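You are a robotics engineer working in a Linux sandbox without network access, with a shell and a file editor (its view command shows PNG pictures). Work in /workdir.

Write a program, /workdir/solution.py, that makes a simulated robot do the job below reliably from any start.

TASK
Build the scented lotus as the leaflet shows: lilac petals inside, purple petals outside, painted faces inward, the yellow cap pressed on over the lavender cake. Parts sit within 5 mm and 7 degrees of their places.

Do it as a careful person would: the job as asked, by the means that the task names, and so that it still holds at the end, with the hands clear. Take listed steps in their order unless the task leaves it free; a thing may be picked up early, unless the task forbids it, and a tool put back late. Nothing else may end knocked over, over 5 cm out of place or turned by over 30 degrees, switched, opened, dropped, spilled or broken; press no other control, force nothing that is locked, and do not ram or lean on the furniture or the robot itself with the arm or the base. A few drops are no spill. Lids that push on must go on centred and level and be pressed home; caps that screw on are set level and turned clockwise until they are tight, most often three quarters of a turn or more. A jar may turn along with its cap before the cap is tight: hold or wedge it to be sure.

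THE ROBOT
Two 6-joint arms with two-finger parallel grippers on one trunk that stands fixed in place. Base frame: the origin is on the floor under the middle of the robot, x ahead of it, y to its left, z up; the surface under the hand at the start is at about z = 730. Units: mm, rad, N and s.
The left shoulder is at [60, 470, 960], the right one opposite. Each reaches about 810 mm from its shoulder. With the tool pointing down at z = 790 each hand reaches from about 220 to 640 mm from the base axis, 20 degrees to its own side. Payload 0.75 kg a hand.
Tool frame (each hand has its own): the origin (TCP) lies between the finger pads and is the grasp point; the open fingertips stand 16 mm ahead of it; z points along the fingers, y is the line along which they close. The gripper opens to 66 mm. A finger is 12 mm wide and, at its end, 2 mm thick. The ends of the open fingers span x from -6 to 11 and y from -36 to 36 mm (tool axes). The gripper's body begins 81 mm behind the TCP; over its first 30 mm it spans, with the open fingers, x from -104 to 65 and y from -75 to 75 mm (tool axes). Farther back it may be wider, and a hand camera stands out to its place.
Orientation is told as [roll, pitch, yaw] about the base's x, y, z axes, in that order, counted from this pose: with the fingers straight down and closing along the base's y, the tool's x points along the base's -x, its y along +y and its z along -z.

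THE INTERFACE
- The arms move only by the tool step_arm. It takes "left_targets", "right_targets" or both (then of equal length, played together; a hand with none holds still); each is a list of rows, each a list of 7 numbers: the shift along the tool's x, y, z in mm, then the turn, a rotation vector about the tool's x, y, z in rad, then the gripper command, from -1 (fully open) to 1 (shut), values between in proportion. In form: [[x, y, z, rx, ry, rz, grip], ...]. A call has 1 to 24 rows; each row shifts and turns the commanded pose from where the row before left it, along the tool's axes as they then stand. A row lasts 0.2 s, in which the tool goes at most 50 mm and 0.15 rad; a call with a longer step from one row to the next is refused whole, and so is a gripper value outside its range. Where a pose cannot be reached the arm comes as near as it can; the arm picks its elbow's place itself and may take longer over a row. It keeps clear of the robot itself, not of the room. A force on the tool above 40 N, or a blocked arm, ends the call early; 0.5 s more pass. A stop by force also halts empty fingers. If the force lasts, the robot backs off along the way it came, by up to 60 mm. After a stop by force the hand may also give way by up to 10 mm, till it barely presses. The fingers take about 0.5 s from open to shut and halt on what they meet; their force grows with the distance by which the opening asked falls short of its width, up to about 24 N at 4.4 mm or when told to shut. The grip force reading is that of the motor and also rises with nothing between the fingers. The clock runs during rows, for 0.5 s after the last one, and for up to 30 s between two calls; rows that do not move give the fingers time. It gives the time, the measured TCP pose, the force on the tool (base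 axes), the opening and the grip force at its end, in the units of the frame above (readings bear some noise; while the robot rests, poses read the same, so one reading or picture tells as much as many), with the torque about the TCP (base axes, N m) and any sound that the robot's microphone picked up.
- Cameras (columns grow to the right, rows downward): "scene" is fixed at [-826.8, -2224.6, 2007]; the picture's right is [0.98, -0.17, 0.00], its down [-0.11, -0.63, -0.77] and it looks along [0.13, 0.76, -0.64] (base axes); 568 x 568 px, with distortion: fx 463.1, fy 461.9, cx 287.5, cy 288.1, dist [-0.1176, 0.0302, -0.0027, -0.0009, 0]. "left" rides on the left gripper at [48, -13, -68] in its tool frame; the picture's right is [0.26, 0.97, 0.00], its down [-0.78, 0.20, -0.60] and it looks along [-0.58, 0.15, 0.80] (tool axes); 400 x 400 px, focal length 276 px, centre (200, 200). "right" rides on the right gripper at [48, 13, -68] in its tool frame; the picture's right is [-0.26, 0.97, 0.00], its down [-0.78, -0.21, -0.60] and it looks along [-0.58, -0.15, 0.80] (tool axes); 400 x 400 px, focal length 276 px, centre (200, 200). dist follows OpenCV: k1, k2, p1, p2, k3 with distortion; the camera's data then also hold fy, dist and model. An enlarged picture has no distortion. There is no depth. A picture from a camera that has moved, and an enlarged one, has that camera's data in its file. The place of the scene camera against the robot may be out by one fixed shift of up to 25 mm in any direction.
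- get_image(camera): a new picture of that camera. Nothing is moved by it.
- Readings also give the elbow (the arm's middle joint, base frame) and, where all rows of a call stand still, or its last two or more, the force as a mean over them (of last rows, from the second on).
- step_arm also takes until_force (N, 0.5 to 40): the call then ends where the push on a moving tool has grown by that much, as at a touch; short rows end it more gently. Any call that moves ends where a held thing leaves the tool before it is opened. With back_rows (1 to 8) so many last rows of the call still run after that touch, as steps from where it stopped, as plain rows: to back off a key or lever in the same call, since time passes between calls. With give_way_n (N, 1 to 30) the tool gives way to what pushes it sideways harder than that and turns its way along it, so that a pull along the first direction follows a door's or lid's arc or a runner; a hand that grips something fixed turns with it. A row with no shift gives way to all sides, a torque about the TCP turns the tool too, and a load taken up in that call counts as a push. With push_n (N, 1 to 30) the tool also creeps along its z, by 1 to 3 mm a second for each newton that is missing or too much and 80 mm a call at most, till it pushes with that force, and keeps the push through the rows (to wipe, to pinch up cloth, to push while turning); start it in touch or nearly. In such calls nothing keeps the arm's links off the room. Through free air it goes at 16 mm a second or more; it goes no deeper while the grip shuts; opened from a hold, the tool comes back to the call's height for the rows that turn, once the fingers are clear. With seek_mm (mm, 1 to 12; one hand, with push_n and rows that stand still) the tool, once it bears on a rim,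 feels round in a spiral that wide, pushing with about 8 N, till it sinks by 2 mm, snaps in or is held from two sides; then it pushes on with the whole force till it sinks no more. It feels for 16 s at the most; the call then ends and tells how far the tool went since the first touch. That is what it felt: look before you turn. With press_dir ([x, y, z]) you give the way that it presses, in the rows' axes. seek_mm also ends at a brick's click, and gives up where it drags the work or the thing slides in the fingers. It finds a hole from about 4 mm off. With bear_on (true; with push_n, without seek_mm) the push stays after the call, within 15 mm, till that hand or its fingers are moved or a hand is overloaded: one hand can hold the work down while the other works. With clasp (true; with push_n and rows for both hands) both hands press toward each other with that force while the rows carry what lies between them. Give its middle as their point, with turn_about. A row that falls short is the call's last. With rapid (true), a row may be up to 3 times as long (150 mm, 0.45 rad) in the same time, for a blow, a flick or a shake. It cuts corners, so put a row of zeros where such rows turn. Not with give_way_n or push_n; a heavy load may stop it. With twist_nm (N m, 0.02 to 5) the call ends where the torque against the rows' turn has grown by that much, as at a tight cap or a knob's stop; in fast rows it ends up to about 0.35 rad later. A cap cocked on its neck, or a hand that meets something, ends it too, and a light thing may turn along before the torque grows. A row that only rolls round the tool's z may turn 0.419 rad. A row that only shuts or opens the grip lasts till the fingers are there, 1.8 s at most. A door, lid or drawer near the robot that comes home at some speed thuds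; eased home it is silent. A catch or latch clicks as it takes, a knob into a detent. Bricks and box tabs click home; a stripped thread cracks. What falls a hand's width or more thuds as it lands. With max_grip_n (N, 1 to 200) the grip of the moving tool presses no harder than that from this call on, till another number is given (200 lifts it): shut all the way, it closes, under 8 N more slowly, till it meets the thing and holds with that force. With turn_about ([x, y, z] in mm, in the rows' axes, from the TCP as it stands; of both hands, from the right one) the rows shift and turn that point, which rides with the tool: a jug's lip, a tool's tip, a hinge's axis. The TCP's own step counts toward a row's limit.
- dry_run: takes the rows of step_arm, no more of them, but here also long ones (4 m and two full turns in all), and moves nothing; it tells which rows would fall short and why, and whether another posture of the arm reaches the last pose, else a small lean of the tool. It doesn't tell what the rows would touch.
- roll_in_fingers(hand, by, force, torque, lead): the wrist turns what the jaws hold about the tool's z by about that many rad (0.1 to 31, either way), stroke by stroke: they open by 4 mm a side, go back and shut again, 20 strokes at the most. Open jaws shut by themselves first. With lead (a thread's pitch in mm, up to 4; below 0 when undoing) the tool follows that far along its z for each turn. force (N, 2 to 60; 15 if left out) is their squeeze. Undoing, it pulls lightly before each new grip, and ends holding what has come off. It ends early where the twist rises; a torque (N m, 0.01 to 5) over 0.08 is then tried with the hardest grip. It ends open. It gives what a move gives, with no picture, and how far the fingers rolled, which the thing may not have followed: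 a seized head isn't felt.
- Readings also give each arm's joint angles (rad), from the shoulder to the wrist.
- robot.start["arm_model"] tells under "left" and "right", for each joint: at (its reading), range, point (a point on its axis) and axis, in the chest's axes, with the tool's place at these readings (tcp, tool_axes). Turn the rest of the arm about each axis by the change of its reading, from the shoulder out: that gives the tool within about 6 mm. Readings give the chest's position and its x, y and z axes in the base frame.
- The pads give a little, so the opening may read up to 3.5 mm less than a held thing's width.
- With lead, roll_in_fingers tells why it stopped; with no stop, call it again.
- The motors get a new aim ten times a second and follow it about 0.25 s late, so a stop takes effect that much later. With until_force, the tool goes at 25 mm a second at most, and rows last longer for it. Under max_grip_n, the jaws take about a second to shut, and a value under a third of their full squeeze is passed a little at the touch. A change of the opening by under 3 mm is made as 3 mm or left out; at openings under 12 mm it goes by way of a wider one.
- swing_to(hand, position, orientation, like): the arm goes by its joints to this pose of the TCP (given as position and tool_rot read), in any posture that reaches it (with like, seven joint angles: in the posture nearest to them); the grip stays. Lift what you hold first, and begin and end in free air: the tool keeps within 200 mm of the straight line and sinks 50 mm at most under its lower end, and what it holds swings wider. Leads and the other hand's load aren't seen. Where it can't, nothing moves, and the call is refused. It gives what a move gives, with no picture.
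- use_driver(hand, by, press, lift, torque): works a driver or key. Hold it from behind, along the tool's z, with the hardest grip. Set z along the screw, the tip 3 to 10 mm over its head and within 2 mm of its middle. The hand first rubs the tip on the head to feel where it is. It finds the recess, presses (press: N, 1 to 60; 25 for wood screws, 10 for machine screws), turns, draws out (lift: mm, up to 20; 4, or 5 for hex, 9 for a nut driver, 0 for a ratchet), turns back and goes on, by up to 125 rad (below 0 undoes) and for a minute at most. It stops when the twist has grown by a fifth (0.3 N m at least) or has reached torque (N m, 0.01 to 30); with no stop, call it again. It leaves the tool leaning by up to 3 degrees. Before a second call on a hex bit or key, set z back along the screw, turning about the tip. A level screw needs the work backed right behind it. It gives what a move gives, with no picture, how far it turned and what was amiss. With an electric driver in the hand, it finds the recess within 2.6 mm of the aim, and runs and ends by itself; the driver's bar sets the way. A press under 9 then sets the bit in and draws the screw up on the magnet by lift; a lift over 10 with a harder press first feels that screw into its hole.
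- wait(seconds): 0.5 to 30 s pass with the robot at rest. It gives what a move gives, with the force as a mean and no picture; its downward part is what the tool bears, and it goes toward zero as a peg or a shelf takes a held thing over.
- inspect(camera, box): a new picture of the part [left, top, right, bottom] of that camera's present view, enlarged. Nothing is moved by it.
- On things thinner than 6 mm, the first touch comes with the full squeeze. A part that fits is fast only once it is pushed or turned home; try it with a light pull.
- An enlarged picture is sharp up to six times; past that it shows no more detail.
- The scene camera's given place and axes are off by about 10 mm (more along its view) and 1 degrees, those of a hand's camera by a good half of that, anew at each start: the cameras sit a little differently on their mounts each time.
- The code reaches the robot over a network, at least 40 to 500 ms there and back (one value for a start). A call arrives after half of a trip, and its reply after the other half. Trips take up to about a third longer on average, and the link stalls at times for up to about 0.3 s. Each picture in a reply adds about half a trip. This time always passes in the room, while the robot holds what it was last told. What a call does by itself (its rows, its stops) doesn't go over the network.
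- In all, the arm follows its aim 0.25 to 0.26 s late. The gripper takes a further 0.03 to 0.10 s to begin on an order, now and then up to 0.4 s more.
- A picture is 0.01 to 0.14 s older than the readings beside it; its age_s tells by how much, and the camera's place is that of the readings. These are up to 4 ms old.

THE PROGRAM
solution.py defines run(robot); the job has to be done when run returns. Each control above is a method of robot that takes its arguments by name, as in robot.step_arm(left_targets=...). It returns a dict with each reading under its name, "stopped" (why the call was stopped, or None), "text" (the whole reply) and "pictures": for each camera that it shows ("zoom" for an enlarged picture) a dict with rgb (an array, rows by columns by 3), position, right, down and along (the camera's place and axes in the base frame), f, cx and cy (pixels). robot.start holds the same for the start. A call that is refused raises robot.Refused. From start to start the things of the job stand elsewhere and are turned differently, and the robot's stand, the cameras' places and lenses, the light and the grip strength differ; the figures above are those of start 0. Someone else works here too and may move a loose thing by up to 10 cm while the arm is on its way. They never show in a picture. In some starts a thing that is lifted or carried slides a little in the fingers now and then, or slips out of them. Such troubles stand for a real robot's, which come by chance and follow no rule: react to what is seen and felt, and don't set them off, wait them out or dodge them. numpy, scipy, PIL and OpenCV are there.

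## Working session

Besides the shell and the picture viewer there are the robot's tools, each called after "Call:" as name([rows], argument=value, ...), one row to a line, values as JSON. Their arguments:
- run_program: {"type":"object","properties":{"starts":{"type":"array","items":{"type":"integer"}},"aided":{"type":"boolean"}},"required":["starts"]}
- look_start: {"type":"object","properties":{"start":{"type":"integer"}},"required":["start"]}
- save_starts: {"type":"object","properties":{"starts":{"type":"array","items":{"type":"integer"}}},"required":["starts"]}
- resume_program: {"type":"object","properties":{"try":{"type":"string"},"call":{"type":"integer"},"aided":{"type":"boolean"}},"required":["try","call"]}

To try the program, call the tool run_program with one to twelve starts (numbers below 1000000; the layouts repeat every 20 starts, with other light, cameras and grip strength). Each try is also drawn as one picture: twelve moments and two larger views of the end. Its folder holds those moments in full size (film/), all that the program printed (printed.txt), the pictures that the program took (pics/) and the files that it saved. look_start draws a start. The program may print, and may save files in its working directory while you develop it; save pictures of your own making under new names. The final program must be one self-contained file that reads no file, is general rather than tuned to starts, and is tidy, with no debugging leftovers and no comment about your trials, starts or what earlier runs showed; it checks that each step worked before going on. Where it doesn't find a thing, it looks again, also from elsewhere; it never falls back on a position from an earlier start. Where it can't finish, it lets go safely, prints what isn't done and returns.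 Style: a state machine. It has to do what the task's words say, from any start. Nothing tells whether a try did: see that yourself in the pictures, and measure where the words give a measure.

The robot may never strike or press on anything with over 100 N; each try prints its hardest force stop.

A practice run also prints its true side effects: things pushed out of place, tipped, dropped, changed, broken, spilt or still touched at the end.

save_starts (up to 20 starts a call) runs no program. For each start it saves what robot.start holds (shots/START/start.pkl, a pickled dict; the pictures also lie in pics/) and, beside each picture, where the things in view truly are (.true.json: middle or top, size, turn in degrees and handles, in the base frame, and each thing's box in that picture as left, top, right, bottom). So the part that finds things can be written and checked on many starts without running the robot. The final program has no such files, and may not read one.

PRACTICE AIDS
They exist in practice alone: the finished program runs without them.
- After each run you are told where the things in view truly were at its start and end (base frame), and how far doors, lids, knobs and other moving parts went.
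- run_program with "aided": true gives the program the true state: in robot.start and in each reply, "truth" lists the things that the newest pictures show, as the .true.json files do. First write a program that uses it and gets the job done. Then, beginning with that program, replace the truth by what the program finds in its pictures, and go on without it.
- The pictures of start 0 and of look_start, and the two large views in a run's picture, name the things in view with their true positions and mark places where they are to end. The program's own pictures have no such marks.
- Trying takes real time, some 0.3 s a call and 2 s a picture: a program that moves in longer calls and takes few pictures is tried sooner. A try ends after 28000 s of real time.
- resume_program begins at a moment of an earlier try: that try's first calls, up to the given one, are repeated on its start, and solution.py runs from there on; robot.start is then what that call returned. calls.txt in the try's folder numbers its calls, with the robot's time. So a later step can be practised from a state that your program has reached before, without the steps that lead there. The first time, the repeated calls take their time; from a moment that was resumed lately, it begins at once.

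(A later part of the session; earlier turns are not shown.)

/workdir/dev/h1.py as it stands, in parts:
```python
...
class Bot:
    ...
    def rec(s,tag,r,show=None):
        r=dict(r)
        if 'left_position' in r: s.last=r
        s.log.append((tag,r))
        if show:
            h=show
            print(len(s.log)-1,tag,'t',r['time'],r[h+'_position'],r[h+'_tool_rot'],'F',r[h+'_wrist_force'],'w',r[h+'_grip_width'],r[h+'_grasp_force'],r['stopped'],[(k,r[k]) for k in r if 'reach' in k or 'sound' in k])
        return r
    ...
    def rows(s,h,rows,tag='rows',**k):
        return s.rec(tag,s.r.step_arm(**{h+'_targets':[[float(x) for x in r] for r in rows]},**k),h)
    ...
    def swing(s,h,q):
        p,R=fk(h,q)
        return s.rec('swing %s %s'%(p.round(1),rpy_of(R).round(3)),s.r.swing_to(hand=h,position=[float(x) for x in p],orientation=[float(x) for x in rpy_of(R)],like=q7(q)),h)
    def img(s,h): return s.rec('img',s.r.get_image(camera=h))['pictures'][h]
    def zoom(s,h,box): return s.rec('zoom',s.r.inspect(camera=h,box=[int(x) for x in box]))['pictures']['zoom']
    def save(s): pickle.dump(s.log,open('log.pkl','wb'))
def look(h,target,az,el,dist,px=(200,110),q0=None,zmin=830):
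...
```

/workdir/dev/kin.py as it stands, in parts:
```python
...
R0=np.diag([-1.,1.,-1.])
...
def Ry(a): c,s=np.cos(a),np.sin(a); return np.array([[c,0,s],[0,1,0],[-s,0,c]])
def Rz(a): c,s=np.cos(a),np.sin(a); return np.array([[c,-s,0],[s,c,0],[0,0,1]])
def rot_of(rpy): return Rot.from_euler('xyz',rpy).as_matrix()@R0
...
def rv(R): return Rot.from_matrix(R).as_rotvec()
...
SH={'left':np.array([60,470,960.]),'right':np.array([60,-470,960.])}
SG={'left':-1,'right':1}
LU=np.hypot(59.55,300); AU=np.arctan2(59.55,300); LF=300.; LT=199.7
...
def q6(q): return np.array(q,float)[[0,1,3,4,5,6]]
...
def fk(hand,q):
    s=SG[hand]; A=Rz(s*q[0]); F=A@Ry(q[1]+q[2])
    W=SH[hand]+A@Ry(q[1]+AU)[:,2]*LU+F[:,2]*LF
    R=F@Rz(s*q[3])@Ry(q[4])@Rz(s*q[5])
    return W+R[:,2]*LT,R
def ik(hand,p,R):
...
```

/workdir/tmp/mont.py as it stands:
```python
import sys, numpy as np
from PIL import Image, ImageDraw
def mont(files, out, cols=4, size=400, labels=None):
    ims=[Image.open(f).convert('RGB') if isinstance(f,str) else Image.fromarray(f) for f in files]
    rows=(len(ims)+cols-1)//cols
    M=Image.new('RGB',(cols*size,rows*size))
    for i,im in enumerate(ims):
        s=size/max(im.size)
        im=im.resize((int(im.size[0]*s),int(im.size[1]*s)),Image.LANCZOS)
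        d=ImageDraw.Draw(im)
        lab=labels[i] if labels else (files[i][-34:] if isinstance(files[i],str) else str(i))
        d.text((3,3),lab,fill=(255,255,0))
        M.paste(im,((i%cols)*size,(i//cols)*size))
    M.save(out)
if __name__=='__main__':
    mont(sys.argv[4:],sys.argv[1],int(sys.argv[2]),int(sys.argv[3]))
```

```bash
cd /workdir; cat >> dev/kin.py <<'E'
def jac(hand,q):
    s=SG[hand]; A=Rz(s*q[0]); F=A@Ry(q[1]+q[2]); E=SH[hand]+A@Ry(q[1]+AU)[:,2]*LU; W=E+F[:,2]*LF
    G=F@Rz(s*q[3]); H=G@Ry(q[4]); p=W+H[:,2]*LT
    ax=np.array([[0,0,s],A[:,1],A[:,1],s*F[:,2],G[:,1],s*H[:,2]]); o=np.array([SH[hand],SH[hand],E,W,W,W])
    return np.vstack([np.cross(ax,p-o).T,ax.T])
E
cat > tmp/t.py <<'E'
import sys; sys.path.insert(0,'/workdir/dev')
from kin import *
import pickle,re
np.set_printoptions(linewidth=200,suppress=True,precision=3)
L=pickle.load(open('/workdir/runs/004_start0/log.pkl','rb'))
h='left'
p,R=np.array(L[0][1]['left_position']),rot_of(L[0][1]['left_tool_rot'])
print(L[1][1]['text']); print(L[37][1]['text'][-400:]); print(L[38][1]['text'][-300:])
for t,r in L[1:]:
    d={'zero':[0,0,0],'down1':[0,0,1],'up1':[0,0,-1],'y1':[0,1,0],'y-1':[0,-1,0]}.get(t)
    if d is not None: p=p+R@d
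    elif t.startswith('swing'):
        v=[float(x) for x in re.findall(r'-?\d+\.\d*',t)]; p=np.array(v[:3]); R=rot_of(v[3:]); continue
    elif t!='wait': continue
    q=q6(r[h+'_joint angles']); qc=min(ik(h,p,R),key=lambda x:np.abs(x-q).sum())
    tau=jac(h,q).T@np.r_[np.array(r[h+'_wrist_force'])/1000,r[h+'_torque']]
    print(t.ljust(6),q,(1000*(qc-q)).round(),(-tau).round(2))
E
python3 tmp/t.py
```

```text
time: 0.8
left_position: [339.8, 244.8, 1087.8]
left_tool_rot: [0.007, 0.007, 0.0]
left_wrist_force: [0.0, -0.3, 0.9]
left_mean force: [0.22, 0.1, 0.03]
left_torque: [0.03, 0.06, -0.06]
left_grip_width: 65.9
left_grasp_force: 0.0
left_joint angles: [0.679, 0.01, 0.0, 1.466, 0.0, 1.676, 0.677]
left_elbow: [108.9, 431.0, 1258.9]
right_position: [276.3, -87.7, 1085.6]
right_tool_rot: [-0.012, 0.007, 0.003]
right_wrist_force: [-2.3, -4.7, -2.7]
right_mean force: [-1.42, -3.43, -2.61]
right_torque: [0.19, -0.03, 0.03]
right_grip_width: 65.9
right_grasp_force: 0.1
right_joint angles: [1.056, 0.307, 0.0, 1.072, 0.002, 1.777, 1.051]
right_elbow: [133.1, -341.9, 1228.0]
left joints allow a turn about the tool's z of: [3.665, -2.269]
chest position: [0.1, 0.1, 960.0]
chest axes: [[1.0, 0.0, 0.0], [0.0, 1.0, 0.0], [0.0, 0.0, 1.0]]
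.9]
right_position: [301.2, -249.5, 1078.2]
right_tool_rot: [-0.003, 0.01, 0.002]
right_wrist_force: [5.1, 5.1, 4.4]
right_torque: [-0.13, 0.13, -0.04]
right_grip_width: 65.9
right_grasp_force: 0.0
right_joint angles: [0.738, -0.099, 0.0, 1.627, 0.003, 1.627, 0.737]
right_elbow: [82.0, -450.0, 1263.8]
chest position: [0.1, 0.1, 960.0]
chest axes: [[1.0, 0.0, 0.0], [0.0, 1.0, 0.0], [0.0, 0.0, 1.0]]
5.15, 5.03, 3.37]
right_torque: [-0.16, 0.08, 0.01]
right_grip_width: 65.9
right_grasp_force: 0.1
right_joint angles: [0.738, -0.101, 0.0, 1.627, 0.003, 1.627, 0.737]
right_elbow: [82.0, -450.0, 1263.8]
chest position: [0.1, 0.1, 960.0]
chest axes: [[1.0, 0.0, 0.0], [0.0, 1.0, 0.0], [0.0, 0.0, 1.0]]
zero   [0.679 0.01  1.466 0.    1.676 0.677] [-1. -1.  2. -1. -2.  3.] [-0.14  0.23  0.23 -0.07 -0.03  0.06]
zero   [0.679 0.01  1.466 0.    1.676 0.677] [-1. -1.  2. -1. -2.  3.] [ 0.05  0.05  0.09  0.   -0.06  0.02]
zero   [0.679 0.01  1.466 0.    1.676 0.677] [-1. -1.  2. -1. -2.  3.] [ 0.    0.1  -0.01 -0.05 -0.14  0.01]
down1  [0.679 0.01  1.466 0.    1.674 0.677] [-1. -1.  6. -1. -3.  3.] [0.31 0.21 0.7  0.11 0.22 0.05]
down1  [0.679 0.01  1.466 0.    1.674 0.677] [-1. -1.  9. -1. -7.  3.] [ 0.14  0.4   0.57  0.09  0.03 -0.  ]
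down1  [0.679 0.01  1.473 0.    1.667 0.677] [-1. -2.  6. -1. -3.  3.] [ 0.02  0.65  1.47 -0.    0.52  0.02]
down1  [0.679 0.01  1.477 0.    1.663 0.677] [-1. -2.  6. -1. -2.  3.] [-0.04  0.67  1.52 -0.08  0.56  0.01]
down1  [0.679 0.01  1.48  0.    1.66  0.677] [-1. -2.  7. -1. -3.  3.] [-0.27  0.64  1.78 -0.15  0.73  0.04]
down1  [0.679 0.01  1.482 0.    1.66  0.677] [-1. -3.  8. -1. -6.  3.] [-0.19  0.58  1.58 -0.14  0.66 -0.02]
down1  [ 0.679  0.01   1.485 -0.002  1.656  0.677] [-1. -3.  9.  1. -6.  3.] [-0.36  0.65  1.72 -0.19  0.68  0.01]
down1  [ 0.679  0.01   1.487 -0.002  1.651  0.677] [-1. -3. 11.  1. -4.  3.] [-0.08  0.69  1.6  -0.08  0.58 -0.02]
up1    [ 0.679  0.01   1.489 -0.002  1.651  0.677] [-1. -3.  5.  1. -1.  3.] [-0.06  0.06  0.68 -0.09  0.46 -0.03]
up1    [ 0.679  0.01   1.489 -0.002  1.651  0.677] [-1. -3.  1.  1.  3.  3.] [-0.42  0.1   0.47 -0.23  0.32  0.03]
up1    [ 0.679  0.01   1.489 -0.002  1.651  0.677] [-1. -2. -2.  1.  6.  3.] [0.08 0.17 0.38 0.09 0.34 0.04]
up1    [ 0.679  0.01   1.489 -0.002  1.655  0.677] [-1. -2. -6.  1.  6.  3.] [-0.18 -0.58 -0.62 -0.13  0.06 -0.  ]
up1    [ 0.679  0.01   1.487 -0.002  1.66   0.677] [-1. -2. -8.  1.  4.  3.] [-0.01 -0.86 -1.55 -0.03 -0.42 -0.02]
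up1    [ 0.679  0.01   1.485 -0.002  1.663  0.677] [ -1.  -1. -10.   1.   4.   3.] [ 0.09 -0.68 -1.7   0.01 -0.65 -0.01]
up1    [ 0.679  0.01   1.482 -0.002  1.669  0.677] [ -1.  -1. -10.   1.   2.   3.] [-0.17 -1.05 -1.86 -0.13 -0.54 -0.02]
up1    [ 0.679  0.01   1.477 -0.002  1.67   0.677] [-1. -1. -9.  1.  4.  3.] [ 0.08 -1.06 -1.84  0.07 -0.52  0.03]
y1     [ 0.679  0.01   1.477 -0.002  1.67   0.677] [-3. -3. -6.  1.  4.  1.] [-0.11 -0.75 -0.92 -0.07 -0.05 -0.  ]
y1     [ 0.677  0.01   1.477 -0.002  1.67   0.677] [-3. -5. -4.  1.  3. -1.] [-0.09 -0.38 -0.55 -0.07 -0.   -0.  ]
y1     [ 0.672  0.01   1.477 -0.002  1.67   0.672] [-0. -7. -1.  1.  3.  2.] [-0.28  0.01  0.93 -0.17  0.66 -0.01]
y1     [ 0.672  0.01   1.477 -0.002  1.67   0.672] [-2. -9.  1.  1.  3. -1.] [-0.07  0.02  0.91 -0.07  0.61 -0.01]
y1     [ 0.668  0.01   1.477 -0.002  1.67   0.668] [ -1. -11.   4.   1.   2.   1.] [-0.13 -0.02  1.55 -0.07  1.12 -0.01]
y1     [ 0.667  0.01   1.477 -0.002  1.67   0.667] [ -2. -14.   6.   1.   2.   0.] [ 0.06  0.23  1.85 -0.    1.28 -0.03]
y1     [ 0.665  0.009  1.482 -0.002  1.67   0.663] [ -2. -15.   4.   1.   1.   2.] [ 0.1   0.15  2.24  0.02  1.52 -0.02]
y1     [ 0.665  0.009  1.482 -0.002  1.67   0.663] [ -4. -17.   6.   1.   1.  -0.] [-0.34  0.45  2.3  -0.18  1.39  0.01]
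y-1    [ 0.663  0.009  1.484 -0.002  1.67   0.663] [ -0. -15.   2.   1.   1.   2.] [ 0.05 -0.05  1.81  0.05  1.34  0.04]
y-1    [ 0.663  0.009  1.484 -0.002  1.67   0.663] [  2. -13.  -1.   1.   2.   4.] [-0.16 -0.38  0.95 -0.1   0.91 -0.02]
y-1    [ 0.663  0.009  1.484 -0.002  1.67   0.663] [  4. -10.  -3.   1.   2.   6.] [ 0.46 -0.12  0.69  0.23  0.6   0.  ]
y-1    [ 0.667  0.009  1.484 -0.002  1.67   0.667] [ 3. -8. -6.  1.  3.  4.] [ 0.37 -0.3  -0.08  0.21  0.17  0.01]
y-1    [ 0.67   0.009  1.484 -0.002  1.67   0.67 ] [ 2. -6. -8.  1.  3.  4.] [ 0.3  -1.19 -1.59  0.2  -0.36  0.02]
y-1    [ 0.67   0.007  1.482 -0.002  1.67   0.67 ] [ 4. -2. -9.  1.  3.  6.] [ 0.3  -1.   -1.39  0.17 -0.33 -0.01]
y-1    [ 0.674  0.007  1.482 -0.002  1.67   0.674] [  2.   0. -11.   1.   4.   4.] [ 0.05 -0.84 -1.66  0.04 -0.66  0.01]
y-1    [ 0.674  0.007  1.48  -0.002  1.67   0.675] [  4.   2. -12.   1.   4.   5.] [ 0.19 -0.72 -1.39  0.1  -0.53 -0.  ]
wait   [0.836 0.567 1.276 0.016 1.1   0.295] [  2.  -5. -13.   2.  -6.  -3.] [ 0.28 -0.31 -2.45  0.16 -1.92  0.03]
wait   [ 0.869  0.62   1.178 -0.007  1.138  1.114] [  2.  -9. -10.  -3.  -2.   9.] [ 0.37 -0.61 -2.29  0.08 -1.53 -0.02]
wait   [ 0.871  0.724  0.97  -0.003  1.292  1.452] [-2. -7. -8. -1. -2.  4.] [-0.49 -1.44 -3.33 -0.11 -2.36  0.06]
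wait   [ 0.805  0.531  1.421  0.017  0.946 -0.66 ] [ -5. -45.   1.   5.  -5.  -6.] [-0.43  0.38  2.66 -0.13  1.66  0.  ]
wait   [ 0.752  0.565  1.292  0.075  1.04  -1.522] [ -3.  -4. -16.   3.   6.  -8.] [-0.7  -1.19 -3.15 -0.08 -1.86  0.04]
wait   [ 0.773  0.747  0.93   0.026  1.314 -2.058] [ 3. -8. -9. -6.  1. -1.] [ 0.1  -1.53 -3.33  0.01 -2.4  -0.03]
wait   [ 0.995  0.761  0.969 -0.372  1.309 -1.597] [ 1. -7. -1. -1.  0.  0.] [0.06 0.78 0.5  0.06 0.1  0.01]
wait   [ 0.962  0.822  0.911 -0.3    1.306 -2.075] [ -3.  -5. -14.  -0.   1.  -6.] [ 0.63 -0.86 -2.89 -0.12 -2.39 -0.04]
wait   [ 0.827  0.833  0.822 -0.028  1.349 -2.897] [ -1. -18. -19.   2.   5.  -2.] [-0.12 -1.62 -2.27 -0.03 -1.48  0.02]
wait   [ 0.829  0.398  1.728 -0.002  0.604 -0.159] [  0. -42.   2.   5.  -8.  -1.] [ 0.7  -0.42  1.87  0.12  1.13 -0.03]
wait   [ 0.969  0.501  1.494 -0.272  0.84   0.956] [  1.  -6. -10.  -2.  -4.   3.] [ 0.72 -0.06 -2.24 -0.08 -1.44 -0.05]
```

```bash
cd /workdir/dev; cat > e3.py <<'E'
def run(robot):
    b=Bot(robot)
    def view(h,T,az,el,d,boxes,zmin=800,px=(200,110)):
        q=look(h,T,np.radians(az),np.radians(el),d,q0=b.q(h),zmin=zmin,px=px)
        print(h,T,az,el,q)
        if q is None: return
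        try: b.swing(h,q)
        except robot.Refused as e: print(e); return
        b.img(h)
        for x in boxes: b.zoom(h,x)
    try:
        # grippers look at one another
        view('left',[330,-60,1080],100,-25,330,[[100,10,300,210]],zmin=920)
        view('left',[330,-60,1100],70,0,330,[[100,10,300,210]],zmin=920)
        b.rows('right',[[0,0,0,0,0,0,1]]*3)
        b.img('right'); b.img('left'); b.zoom('left',[100,10,300,210])
        b.rows('right',[[0,0,0,0,0,0.4,1]]*4)
        b.img('left'); b.zoom('left',[100,10,300,210])
        b.rows('right',[[0,0,0,0,0,-0.4,-1]]*4)
        b.swing('left',ik('left',[300,250,1080],R0)[0])
        view('left',[308,255,810],180,45,240,[[130,40,270,180]],zmin=880)
        view('right',[301,-195,820],180,45,260,[[120,30,280,190]],zmin=900)
        b.swing('right',ik('right',[300,-200,1080],R0)[0])
        view('right',[329,-321,760],200,50,270,[[165,75,235,145]],zmin=915)
        b.swing('right',ik('right',[300,-200,1080],R0)[0])
        b.swing('left',ik('left',[330,200,1050],R0)[0])
        view('left',[480,200,755],200,55,250,[[120,30,280,190]],zmin=885)
        view('left',[455,189,755],220,45,200,[[155,65,245,155]],zmin=850)
        view('right',[465,30,770],235,45,330,[[120,30,280,190]],zmin=915)
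        a=np.radians(108); rad=np.array([np.cos(a),np.sin(a),0]); tan=np.array([-np.sin(a),np.cos(a),0])
        p=np.array([465,30,790.])+76*rad+47*tan
        R=Rz(-0.8)@Ry(-0.2)@R0
        b.swing('left',ik('left',p+[0,0,110],R)[0])
        b.rows('left',[[0,0,0,0,0,0,1]]*3)
        b.rows('left',[list(R.T@[0,0,-21])+[0,0,0,1]]*5,until_force=12)
        b.img('right'); b.zoom('right',[120,30,280,190])
        b.rows('left',[list(R.T@(-tan*10))+[0,0,0,1]]*6,until_force=20)
        b.img('right'); b.zoom('right',[120,30,280,190])
        b.rows('left',[list(R.T@(tan*10))+[0,0,0,1]]*1+[list(R.T@[0,0,30])+[0,0,0,1]]*3)
    finally: b.save()
E
cat kin.py h1.py e3.py > ../solution.py; cd ..; python3 -c "
from solution import *
for h,T,az,el,d,z in [('left',[330,-60,1080],100,-25,330,920),('left',[330,-60,1100],70,0,330,920),('left',[308,255,810],180,45,240,880),('right',[301,-195,820],180,45,260,900),('right',[329,-321,760],200,50,270,915),('left',[480,200,755],200,55,250,885),('left',[455,189,755],220,45,200,850),('right',[465,30,770],235,45,330,915),('left',[280,-87,1130],100,10,300,920),('left',[280,-87,1130],100,30,300,920)]:
    q=look(h,T,np.radians(az),np.radians(el),d,zmin=z); print(h,az,el,None if q is None else (q.round(2),fk(h,q)[0].round(),fk(h,q)[1][:,2].round(2)))
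"
```

```text
left 100 -25 None
left 70 0 (array([ 0.27,  0.28,  1.44,  1.24,  1.6 , -1.99]), array([ 416.,  174., 1125.]), array([-0.32, -0.89, -0.32]))
left 180 45 (array([ 1.28, -0.32,  2.39, -0.53,  1.  ,  1.28]), array([213., 255., 941.]), array([ 0.44,  0.  , -0.9 ]))
right 180 45 (array([ 1.41, -0.18,  2.17, -0.51,  1.13,  1.37]), array([ 192., -195.,  965.]), array([ 0.44, -0.  , -0.9 ]))
right 200 50 None
left 200 55 (array([ 0.81,  0.33,  1.67, -0.3 ,  1.03,  1.11]), array([407., 176., 908.]), array([ 0.27,  0.08, -0.96]))
left 220 45 None
right 235 45 (array([ 0.87,  0.18,  1.73,  0.01,  0.76, -0.44]), array([372., -99., 964.]), array([ 0.28,  0.34, -0.89]))
left 100 10 (array([ 1.  , -0.47,  1.96,  0.38,  0.6 , -1.18]), array([ 233.,  120., 1191.]), array([ 0.29, -0.85, -0.45]))
left 100 30 (array([ 1.07, -0.11,  1.18,  0.12,  1.33, -0.83]), array([ 241.,   87., 1261.]), array([ 0.22, -0.64, -0.74]))
```

```bash
cd /workdir/dev; python3 - <<'E'
s=open('e3.py').read()
s=s.replace("view('left',[330,-60,1080],100,-25,330,[[100,10,300,210]],zmin=920)","view('left',[280,-87,1150],100,10,330,[[90,0,310,220]],zmin=920)")
s=s.replace("view('left',[330,-60,1100],70,0,330,[[100,10,300,210]],zmin=920)","view('left',[280,-87,1150],80,0,330,[[90,0,310,220]],zmin=920)")
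s=s.replace("[329,-321,760],200,50,270","[329,-321,760],180,58,290").replace("[455,189,755],220,45,200","[455,189,755],170,45,200")
open('e3.py','w').write(s)
E
cat kin.py h1.py e3.py > ../solution.py
```

```text
(no output)
```

Call:
run_program(starts=[0])

```text
start 0: the program ran to its end; ended at 41 s after 42 calls; force stops 0; side effects: none; picture: runs/005_start0/film.png
truly, at the start (base frame, mm): scent cup middle [455.0, 189.0, 752.0], turned 164.0 degrees; lavender cake middle [514.0, 219.0, 754.0], turned 73.0 degrees; lilac petal middle [308.0, 255.0, 810.0], turned -90.0 degrees; lilac petal middle [368.0, 292.0, 810.0], turned -90.0 degrees; lilac petal middle [428.0, 329.0, 810.0], turned -90.0 degrees; lilac petal middle [488.0, 366.0, 810.0], turned -90.0 degrees; lilac petal middle [548.0, 403.0, 810.0], turned -90.0 degrees; purple petal middle [301.0, -195.0, 825.0], turned -90.0 degrees; purple petal middle [361.0, -232.0, 825.0], turned -90.0 degrees; purple petal middle [421.0, -269.0, 825.0], turned -90.0 degrees; purple petal middle [481.0, -306.0, 825.0], turned -90.0 degrees; purple petal middle [541.0, -343.0, 825.0], turned -90.0 degrees; flower heart cap middle [329.0, -321.0, 754.0], turned -47.0 degrees; lotus base middle [465.0, 30.0, 764.0], turned -90.0 degrees; grey craft board middle [430.0, 30.0, 744.0], turned -90.0 degrees
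truly, at the end (base frame, mm): scent cup middle [455.0, 189.0, 752.0], turned 164.0 degrees; lavender cake middle [514.0, 219.0, 754.0], turned 73.0 degrees; lilac petal middle [308.0, 255.0, 810.0], turned -90.0 degrees; lilac petal middle [368.0, 292.0, 810.0], turned -90.0 degrees; lilac petal middle [428.0, 329.0, 810.0], turned -90.0 degrees; lilac petal middle [488.0, 366.0, 810.0], turned -90.0 degrees; lilac petal middle [548.0, 403.0, 810.0], turned -90.0 degrees; purple petal middle [301.0, -195.0, 825.0], turned -90.0 degrees; purple petal middle [361.0, -232.0, 825.0], turned -90.0 degrees; purple petal middle [421.0, -269.0, 825.0], turned -90.0 degrees; purple petal middle [481.0, -306.0, 825.0], turned -90.0 degrees; purple petal middle [541.0, -343.0, 825.0], turned -90.0 degrees; flower heart cap middle [329.0, -321.0, 754.0], turned -47.0 degrees; lotus base middle [467.0, 30.0, 764.0], turned -91.0 degrees; grey craft board middle [430.0, 30.0, 744.0], turned -90.0 degrees; scented lotus leaflet middle [731.0, 67.0, 863.0], turned -87.0 degrees
 None []
15 swing [ 300.  250. 1080.] [ 0.  0. -0.] t 13.2 [298.7, 251.8, 1075.2] [0.005, 0.009, -0.002] F [-5.3, 3.6, -3.8] w 65.9 0.1 None []
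left [308, 255, 810] 180 45 [ 1.32236186 -0.22993064  2.32012822 -0.54826433  1.10081666  1.05441172]
16 swing [212.2 247.5 940. ] [ 0.343 -0.348 -0.594] t 14.8 [212.9, 248.6, 934.2] [0.356, -0.327, -0.591] F [2.3, -6.4, -0.4] w 65.9 0.2 None []
right [301, -195, 820] 180 45 [ 1.43769376 -0.09498492  2.08910683 -0.51328613  1.23374438  1.10794661]
19 swing [ 191.2 -187.8  964.2] [-0.339 -0.352  0.585] t 17.1 [190.9, -187.2, 956.1] [-0.358, -0.332, 0.585] F [-0.1, 6.5, 0.0] w 65.9 0.0 None []
22 swing [ 300. -200. 1080.] [-0.  0. -0.] t 18.9 [298.6, -201.0, 1073.9] [-0.017, 0.009, 0.002] F [-4.4, -5.1, -4.1] w 65.9 0.0 None []
right [329, -321, 760] 180 58 [ 0.78320463 -0.51032856  2.44316794 -0.14629737  0.99958795  0.77301304]
23 swing [ 238.9 -326.4  950.9] [ 0.045 -0.242  0.071] t 20.8 [238.2, -326.2, 947.4] [0.035, -0.225, 0.073] F [4.5, 3.4, 2.2] w 65.9 0.1 None []
26 swing [ 300. -200. 1080.] [-0.  0. -0.] t 23.0 [299.3, -202.1, 1074.5] [-0.011, 0.007, 0.002] F [-4.7, -5.6, -5.1] w 65.9 0.1 None []
27 swing [ 330.  200. 1050.] [0. 0. 0.] t 24.7 [327.7, 201.3, 1044.8] [0.009, 0.005, -0.004] F [-5.4, 4.7, -3.1] w 65.9 0.1 None []
left [480, 200, 755] 200 55 [ 0.83955866  0.40284669  1.55704801 -0.32661935  1.16088772  0.85006369]
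28 swing [409.5 168.5 908.1] [ 0.201 -0.226 -0.14 ] t 26.0 [408.9, 169.8, 907.5] [0.202, -0.22, -0.136] F [1.1, -1.2, 2.7] w 65.9 0.0 None []
left [455, 189, 755] 170 45 None
right [465, 30, 770] 235 45 [ 0.8701728   0.18384441  1.73025626  0.00597955  0.76450324 -0.44491834]
31 swing [372.1 -98.7 964.4] [-0.206 -0.418  1.356] t 28.1 [372.4, -100.0, 963.2] [-0.199, -0.41, 1.349] F [1.2, 0.2, 3.0] w 65.9 0.2 None []
34 swing [396.8  87.8 900. ] [ 0.  -0.2 -0.8] t 29.8 [394.3, 93.0, 893.0] [0.005, -0.176, -0.798] F [-5.1, 5.6, 0.6] w 65.9 0.0 None []
35 rows t 31.4 [394.6, 91.5, 893.3] [0.0, -0.182, -0.796] F [-3.2, 4.1, 0.7] w 0.0 19.1 None []
36 rows t 36.2 [395.4, 88.8, 792.9] [-0.003, -0.194, -0.796] F [1.1, -1.0, 3.2] w 0.0 17.8 None []
39 rows t 39.3 [425.7, 99.3, 789.0] [-0.01, -0.18, -0.807] F [3.3, -3.7, 0.0] w 0.0 18.5 stopped in row 5 (left hand): the force on the tool changed by as much as was asked; the commanded pose now lies on the row's line, as far along as the tool got []
42 rows t 41.1 [413.1, 100.3, 862.4] [-0.01, -0.15, -0.804] F [-0.2, 0.7, -3.7] w 0.0 18.2 None []
```

```bash
cd /workdir; ls runs/005_start0/pics/*.png | wc -l; python3 tmp/mont.py tmp/m.png 4 400 $(ls runs/005_start0/pics/*.png | tail -n +4 | head -16);  python3 tmp/mont.py tmp/m2.png 4 400 $(ls runs/005_start0/pics/*.png | tail -n +20 )
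```

```text
26
```

View /workdir/tmp/m.png

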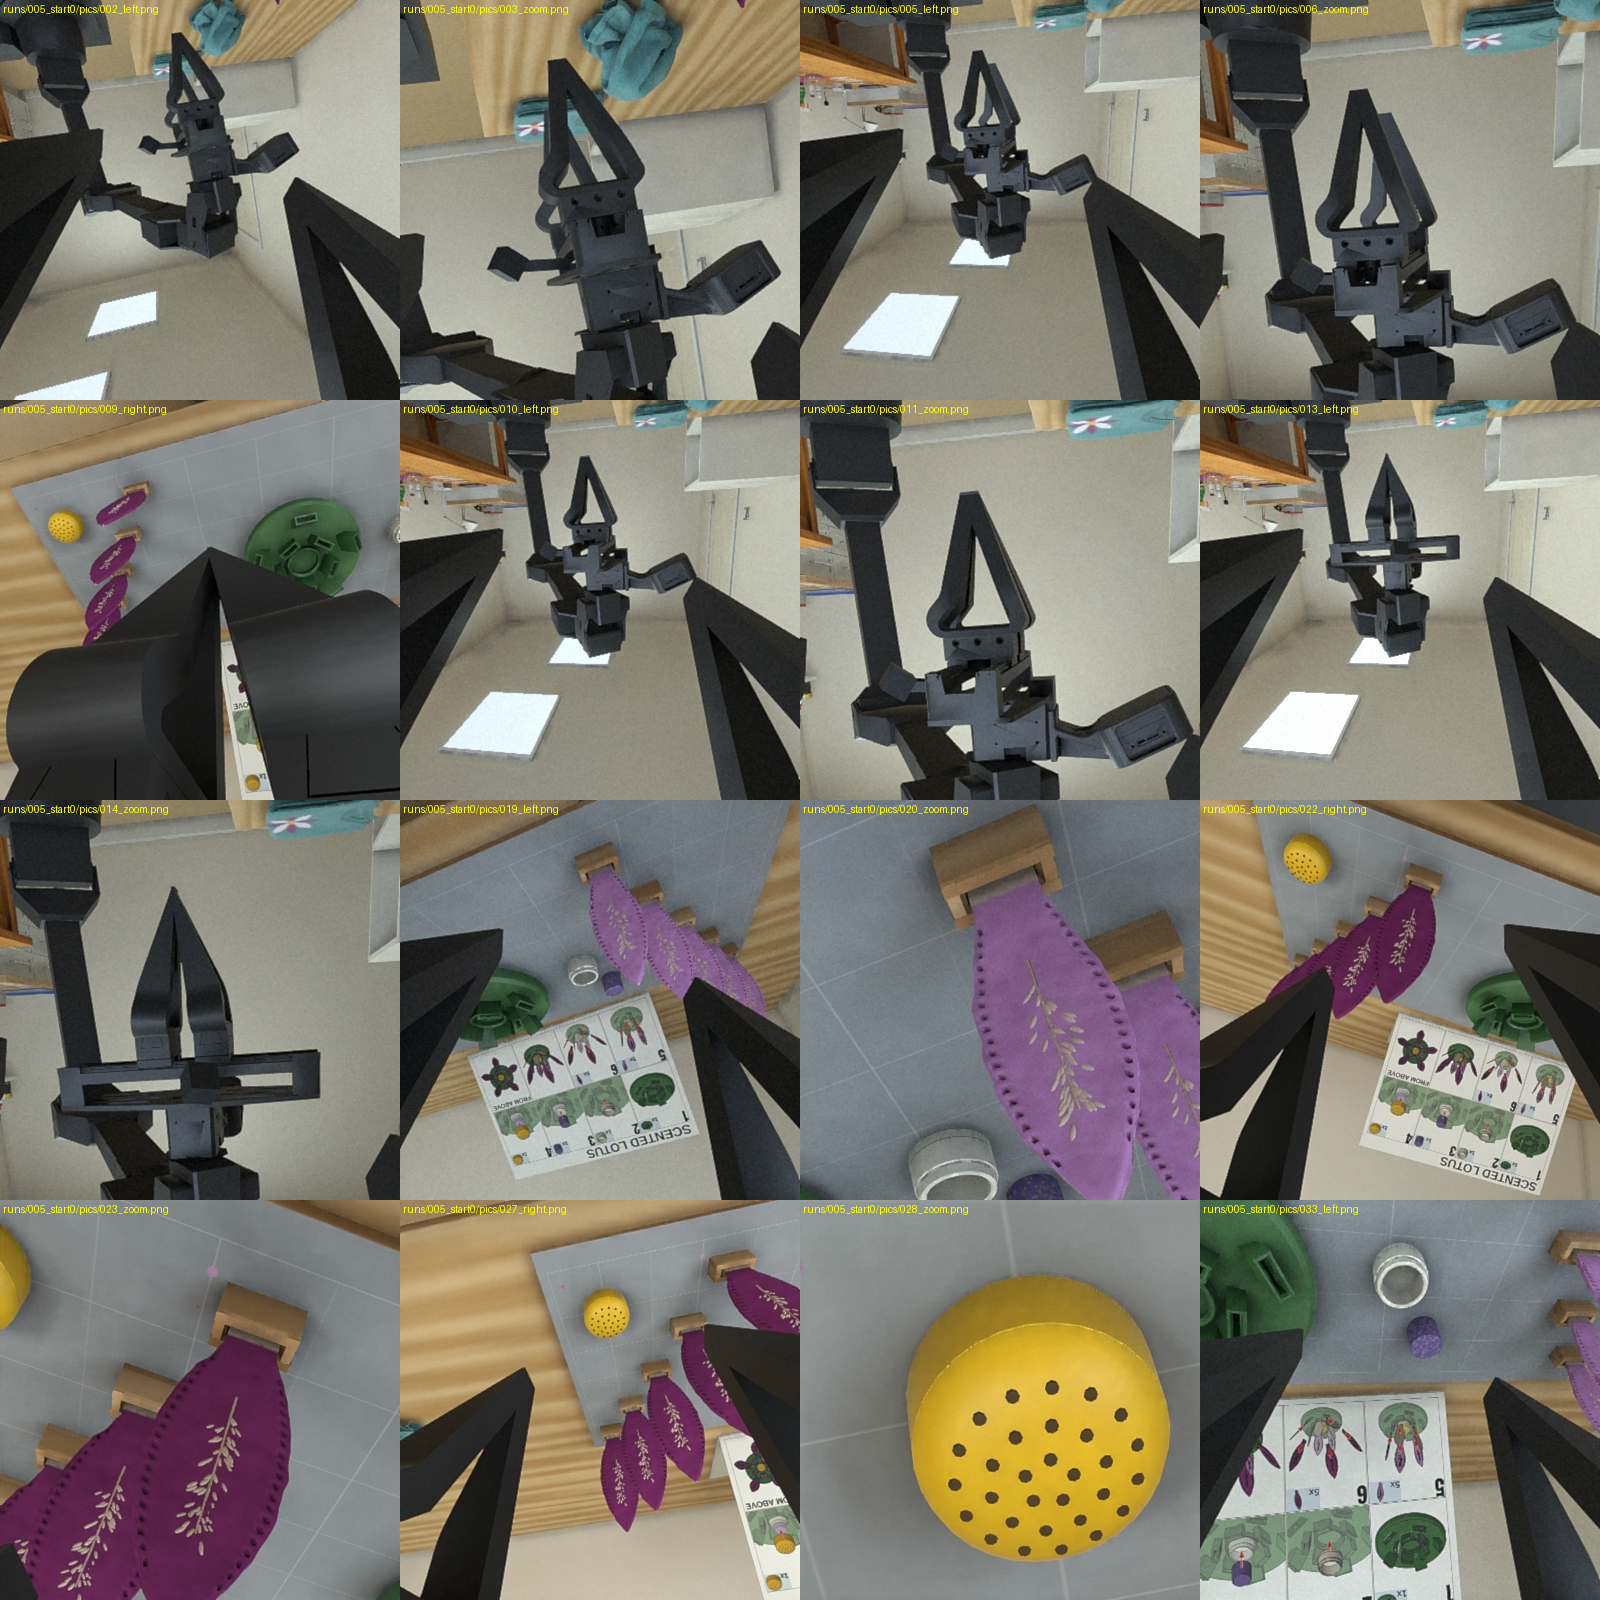

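View /workdir/tmp/m2.png

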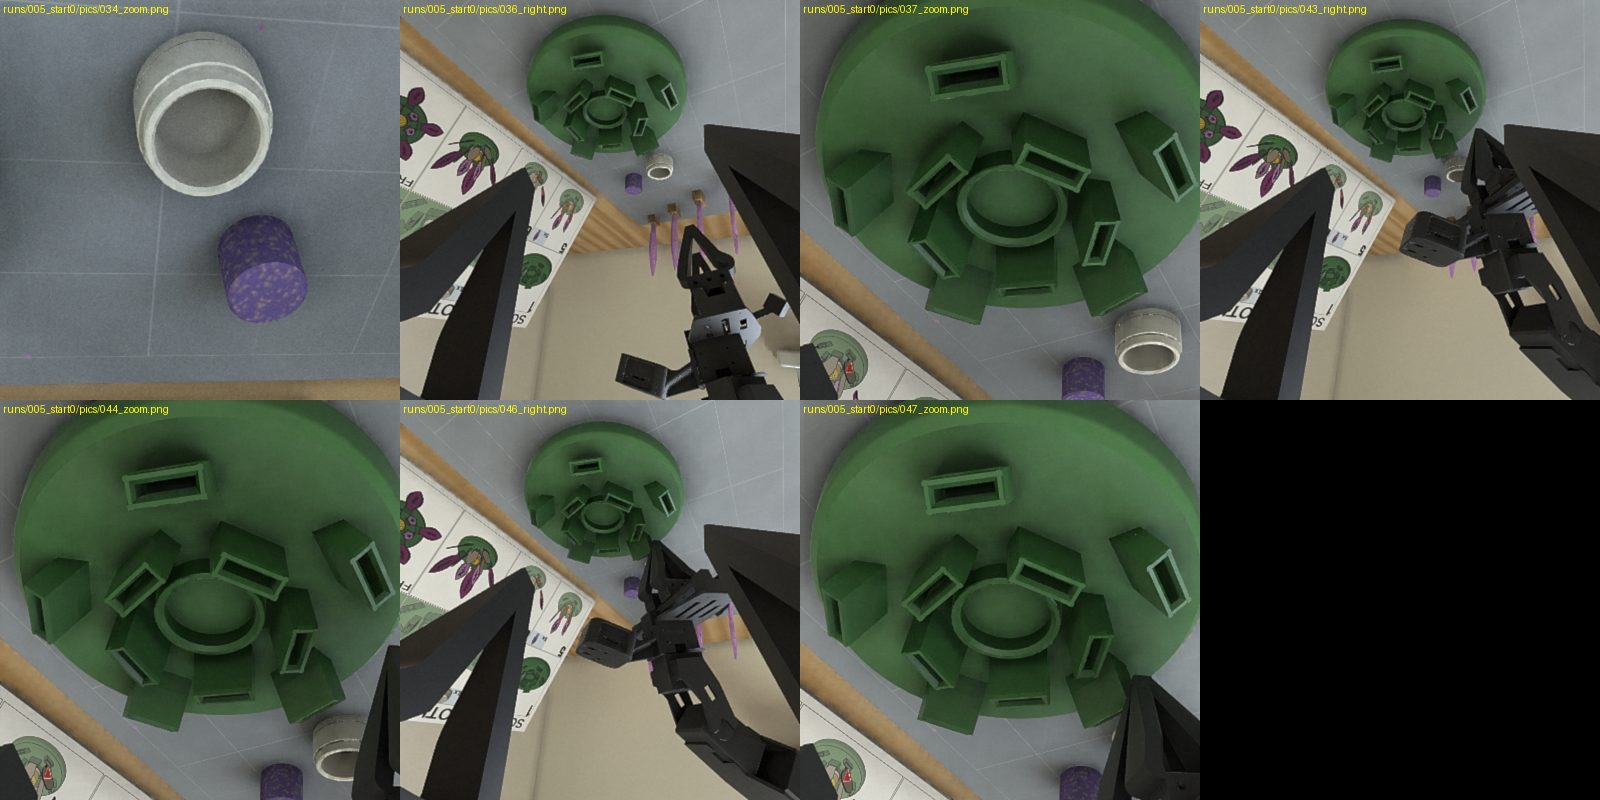

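```bash
cd /workdir/dev; cat > e4.py <<'E'
def run(robot):
    b=Bot(robot); rng=np.random.default_rng(1); D=[]
    def rows_of(h,qs):
        P=[fk(h,q) for q in qs]
        return [[float(x) for x in np.r_[a[1].T@(c[0]-a[0]),rv(a[1].T@c[1]),-1]] for a,c in zip(P,P[1:])]
    try:
        for (x,y,z,lean,roll) in [(300,250,1020,0,0),(400,200,1020,0.3,1),(500,200,1030,0.3,-1),(540,170,1000,0.45,0),(600,400,1020,0.2,2),(300,300,990,0.6,0),(420,130,1000,0.6,1.5),(560,150,990,0.7,0.5)]:
            qc={}
            for h in SH:
                p=np.array([x,-SG[h]*y,z]); d=p-SH[h]
                R=Rz(np.arctan2(d[1],d[0]))@Ry(-lean)@R0@Rz(roll*SG[h])
                qc[h]=ik(h,p,R)[0]; b.swing(h,qc[h])
            q0=dict(qc); s=rng.choice([-1,1],6)
            for k in range(8):
                amp=np.array([.02,.04,.04,.05,.05,.05]); rows={}
                s=-s if k%2==0 else s
                for h in SH:
                    qn=q0[h]+s*amp*(1 if k%2==0 else 1.25)*(np.array([1,0.8,1,1,1,1]))
                    n=4 if k%2==0 else 1
                    rows[h+'_targets']=rows_of(h,[qc[h]+(qn-qc[h])*i/n for i in range(n+1)]); qc[h]=qn
                r=b.rec('fr',robot.step_arm(**rows))
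                r2=robot.wait(seconds=0.5) if k==0 else r
                for h in SH: D.append((h,qc[h],q6(r[h+'_joint angles']),s,k,q6(r2[h+'_joint angles']),r[h+'_wrist_force'],r[h+'_torque']))
    finally: pickle.dump(D,open('fr.pkl','wb'))
E
cat kin.py h1.py e4.py > ../solution.py; cd ..; python3 - <<'E'
import pickle
for s in range(20):
    d=pickle.load(open(f'/workdir/shots/{s}/start.pkl','rb'))
    print(s,[(h,d['pictures'][h]['f'],d['pictures'][h]['rgb'].shape[0],d['pictures'][h].get('dist') is not None) for h in ('left','right','scene')])
E
```

```text
0 [('left', 275.8, 400, False), ('right', 275.8, 400, False), ('scene', 463.1, 568, True)]
1 [('left', 275.8, 400, False), ('right', 275.8, 400, False), ('scene', 383.5, 568, True)]
2 [('left', 275.8, 400, False), ('right', 275.8, 400, False), ('scene', 247.1, 568, True)]
3 [('left', 275.8, 400, False), ('right', 275.8, 400, False), ('scene', 355.1, 568, True)]
4 [('left', 275.8, 400, False), ('right', 275.8, 400, False), ('scene', 510.0, 568, True)]
5 [('left', 275.8, 400, False), ('right', 275.8, 400, False), ('scene', 381.5, 568, True)]
6 [('left', 275.8, 400, False), ('right', 275.8, 400, False), ('scene', 501.5, 568, True)]
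7 [('left', 275.8, 400, False), ('right', 275.8, 400, False), ('scene', 394.6, 568, True)]
8 [('left', 275.8, 400, False), ('right', 275.8, 400, False), ('scene', 468.0, 568, True)]
9 [('left', 275.8, 400, False), ('right', 275.8, 400, False), ('scene', 363.9, 568, True)]
10 [('left', 275.8, 400, False), ('right', 275.8, 400, False), ('scene', 322.5, 568, True)]
11 [('left', 275.8, 400, False), ('right', 275.8, 400, False), ('scene', 398.5, 568, True)]
12 [('left', 275.8, 400, False), ('right', 275.8, 400, False), ('scene', 366.8, 568, True)]
13 [('left', 275.8, 400, False), ('right', 275.8, 400, False), ('scene', 380.3, 568, True)]
14 [('left', 275.8, 400, False), ('right', 275.8, 400, False), ('scene', 361.5, 568, True)]
15 [('left', 275.8, 400, False), ('right', 275.8, 400, False), ('scene', 364.0, 568, True)]
16 [('left', 275.8, 400, False), ('right', 275.8, 400, False), ('scene', 314.5, 568, True)]
17 [('left', 275.8, 400, False), ('right', 275.8, 400, False), ('scene', 312.4, 568, True)]
18 [('left', 275.8, 400, False), ('right', 275.8, 400, False), ('scene', 312.4, 568, True)]
19 [('left', 275.8, 400, False), ('right', 275.8, 400, False), ('scene', 299.5, 568, True)]
```

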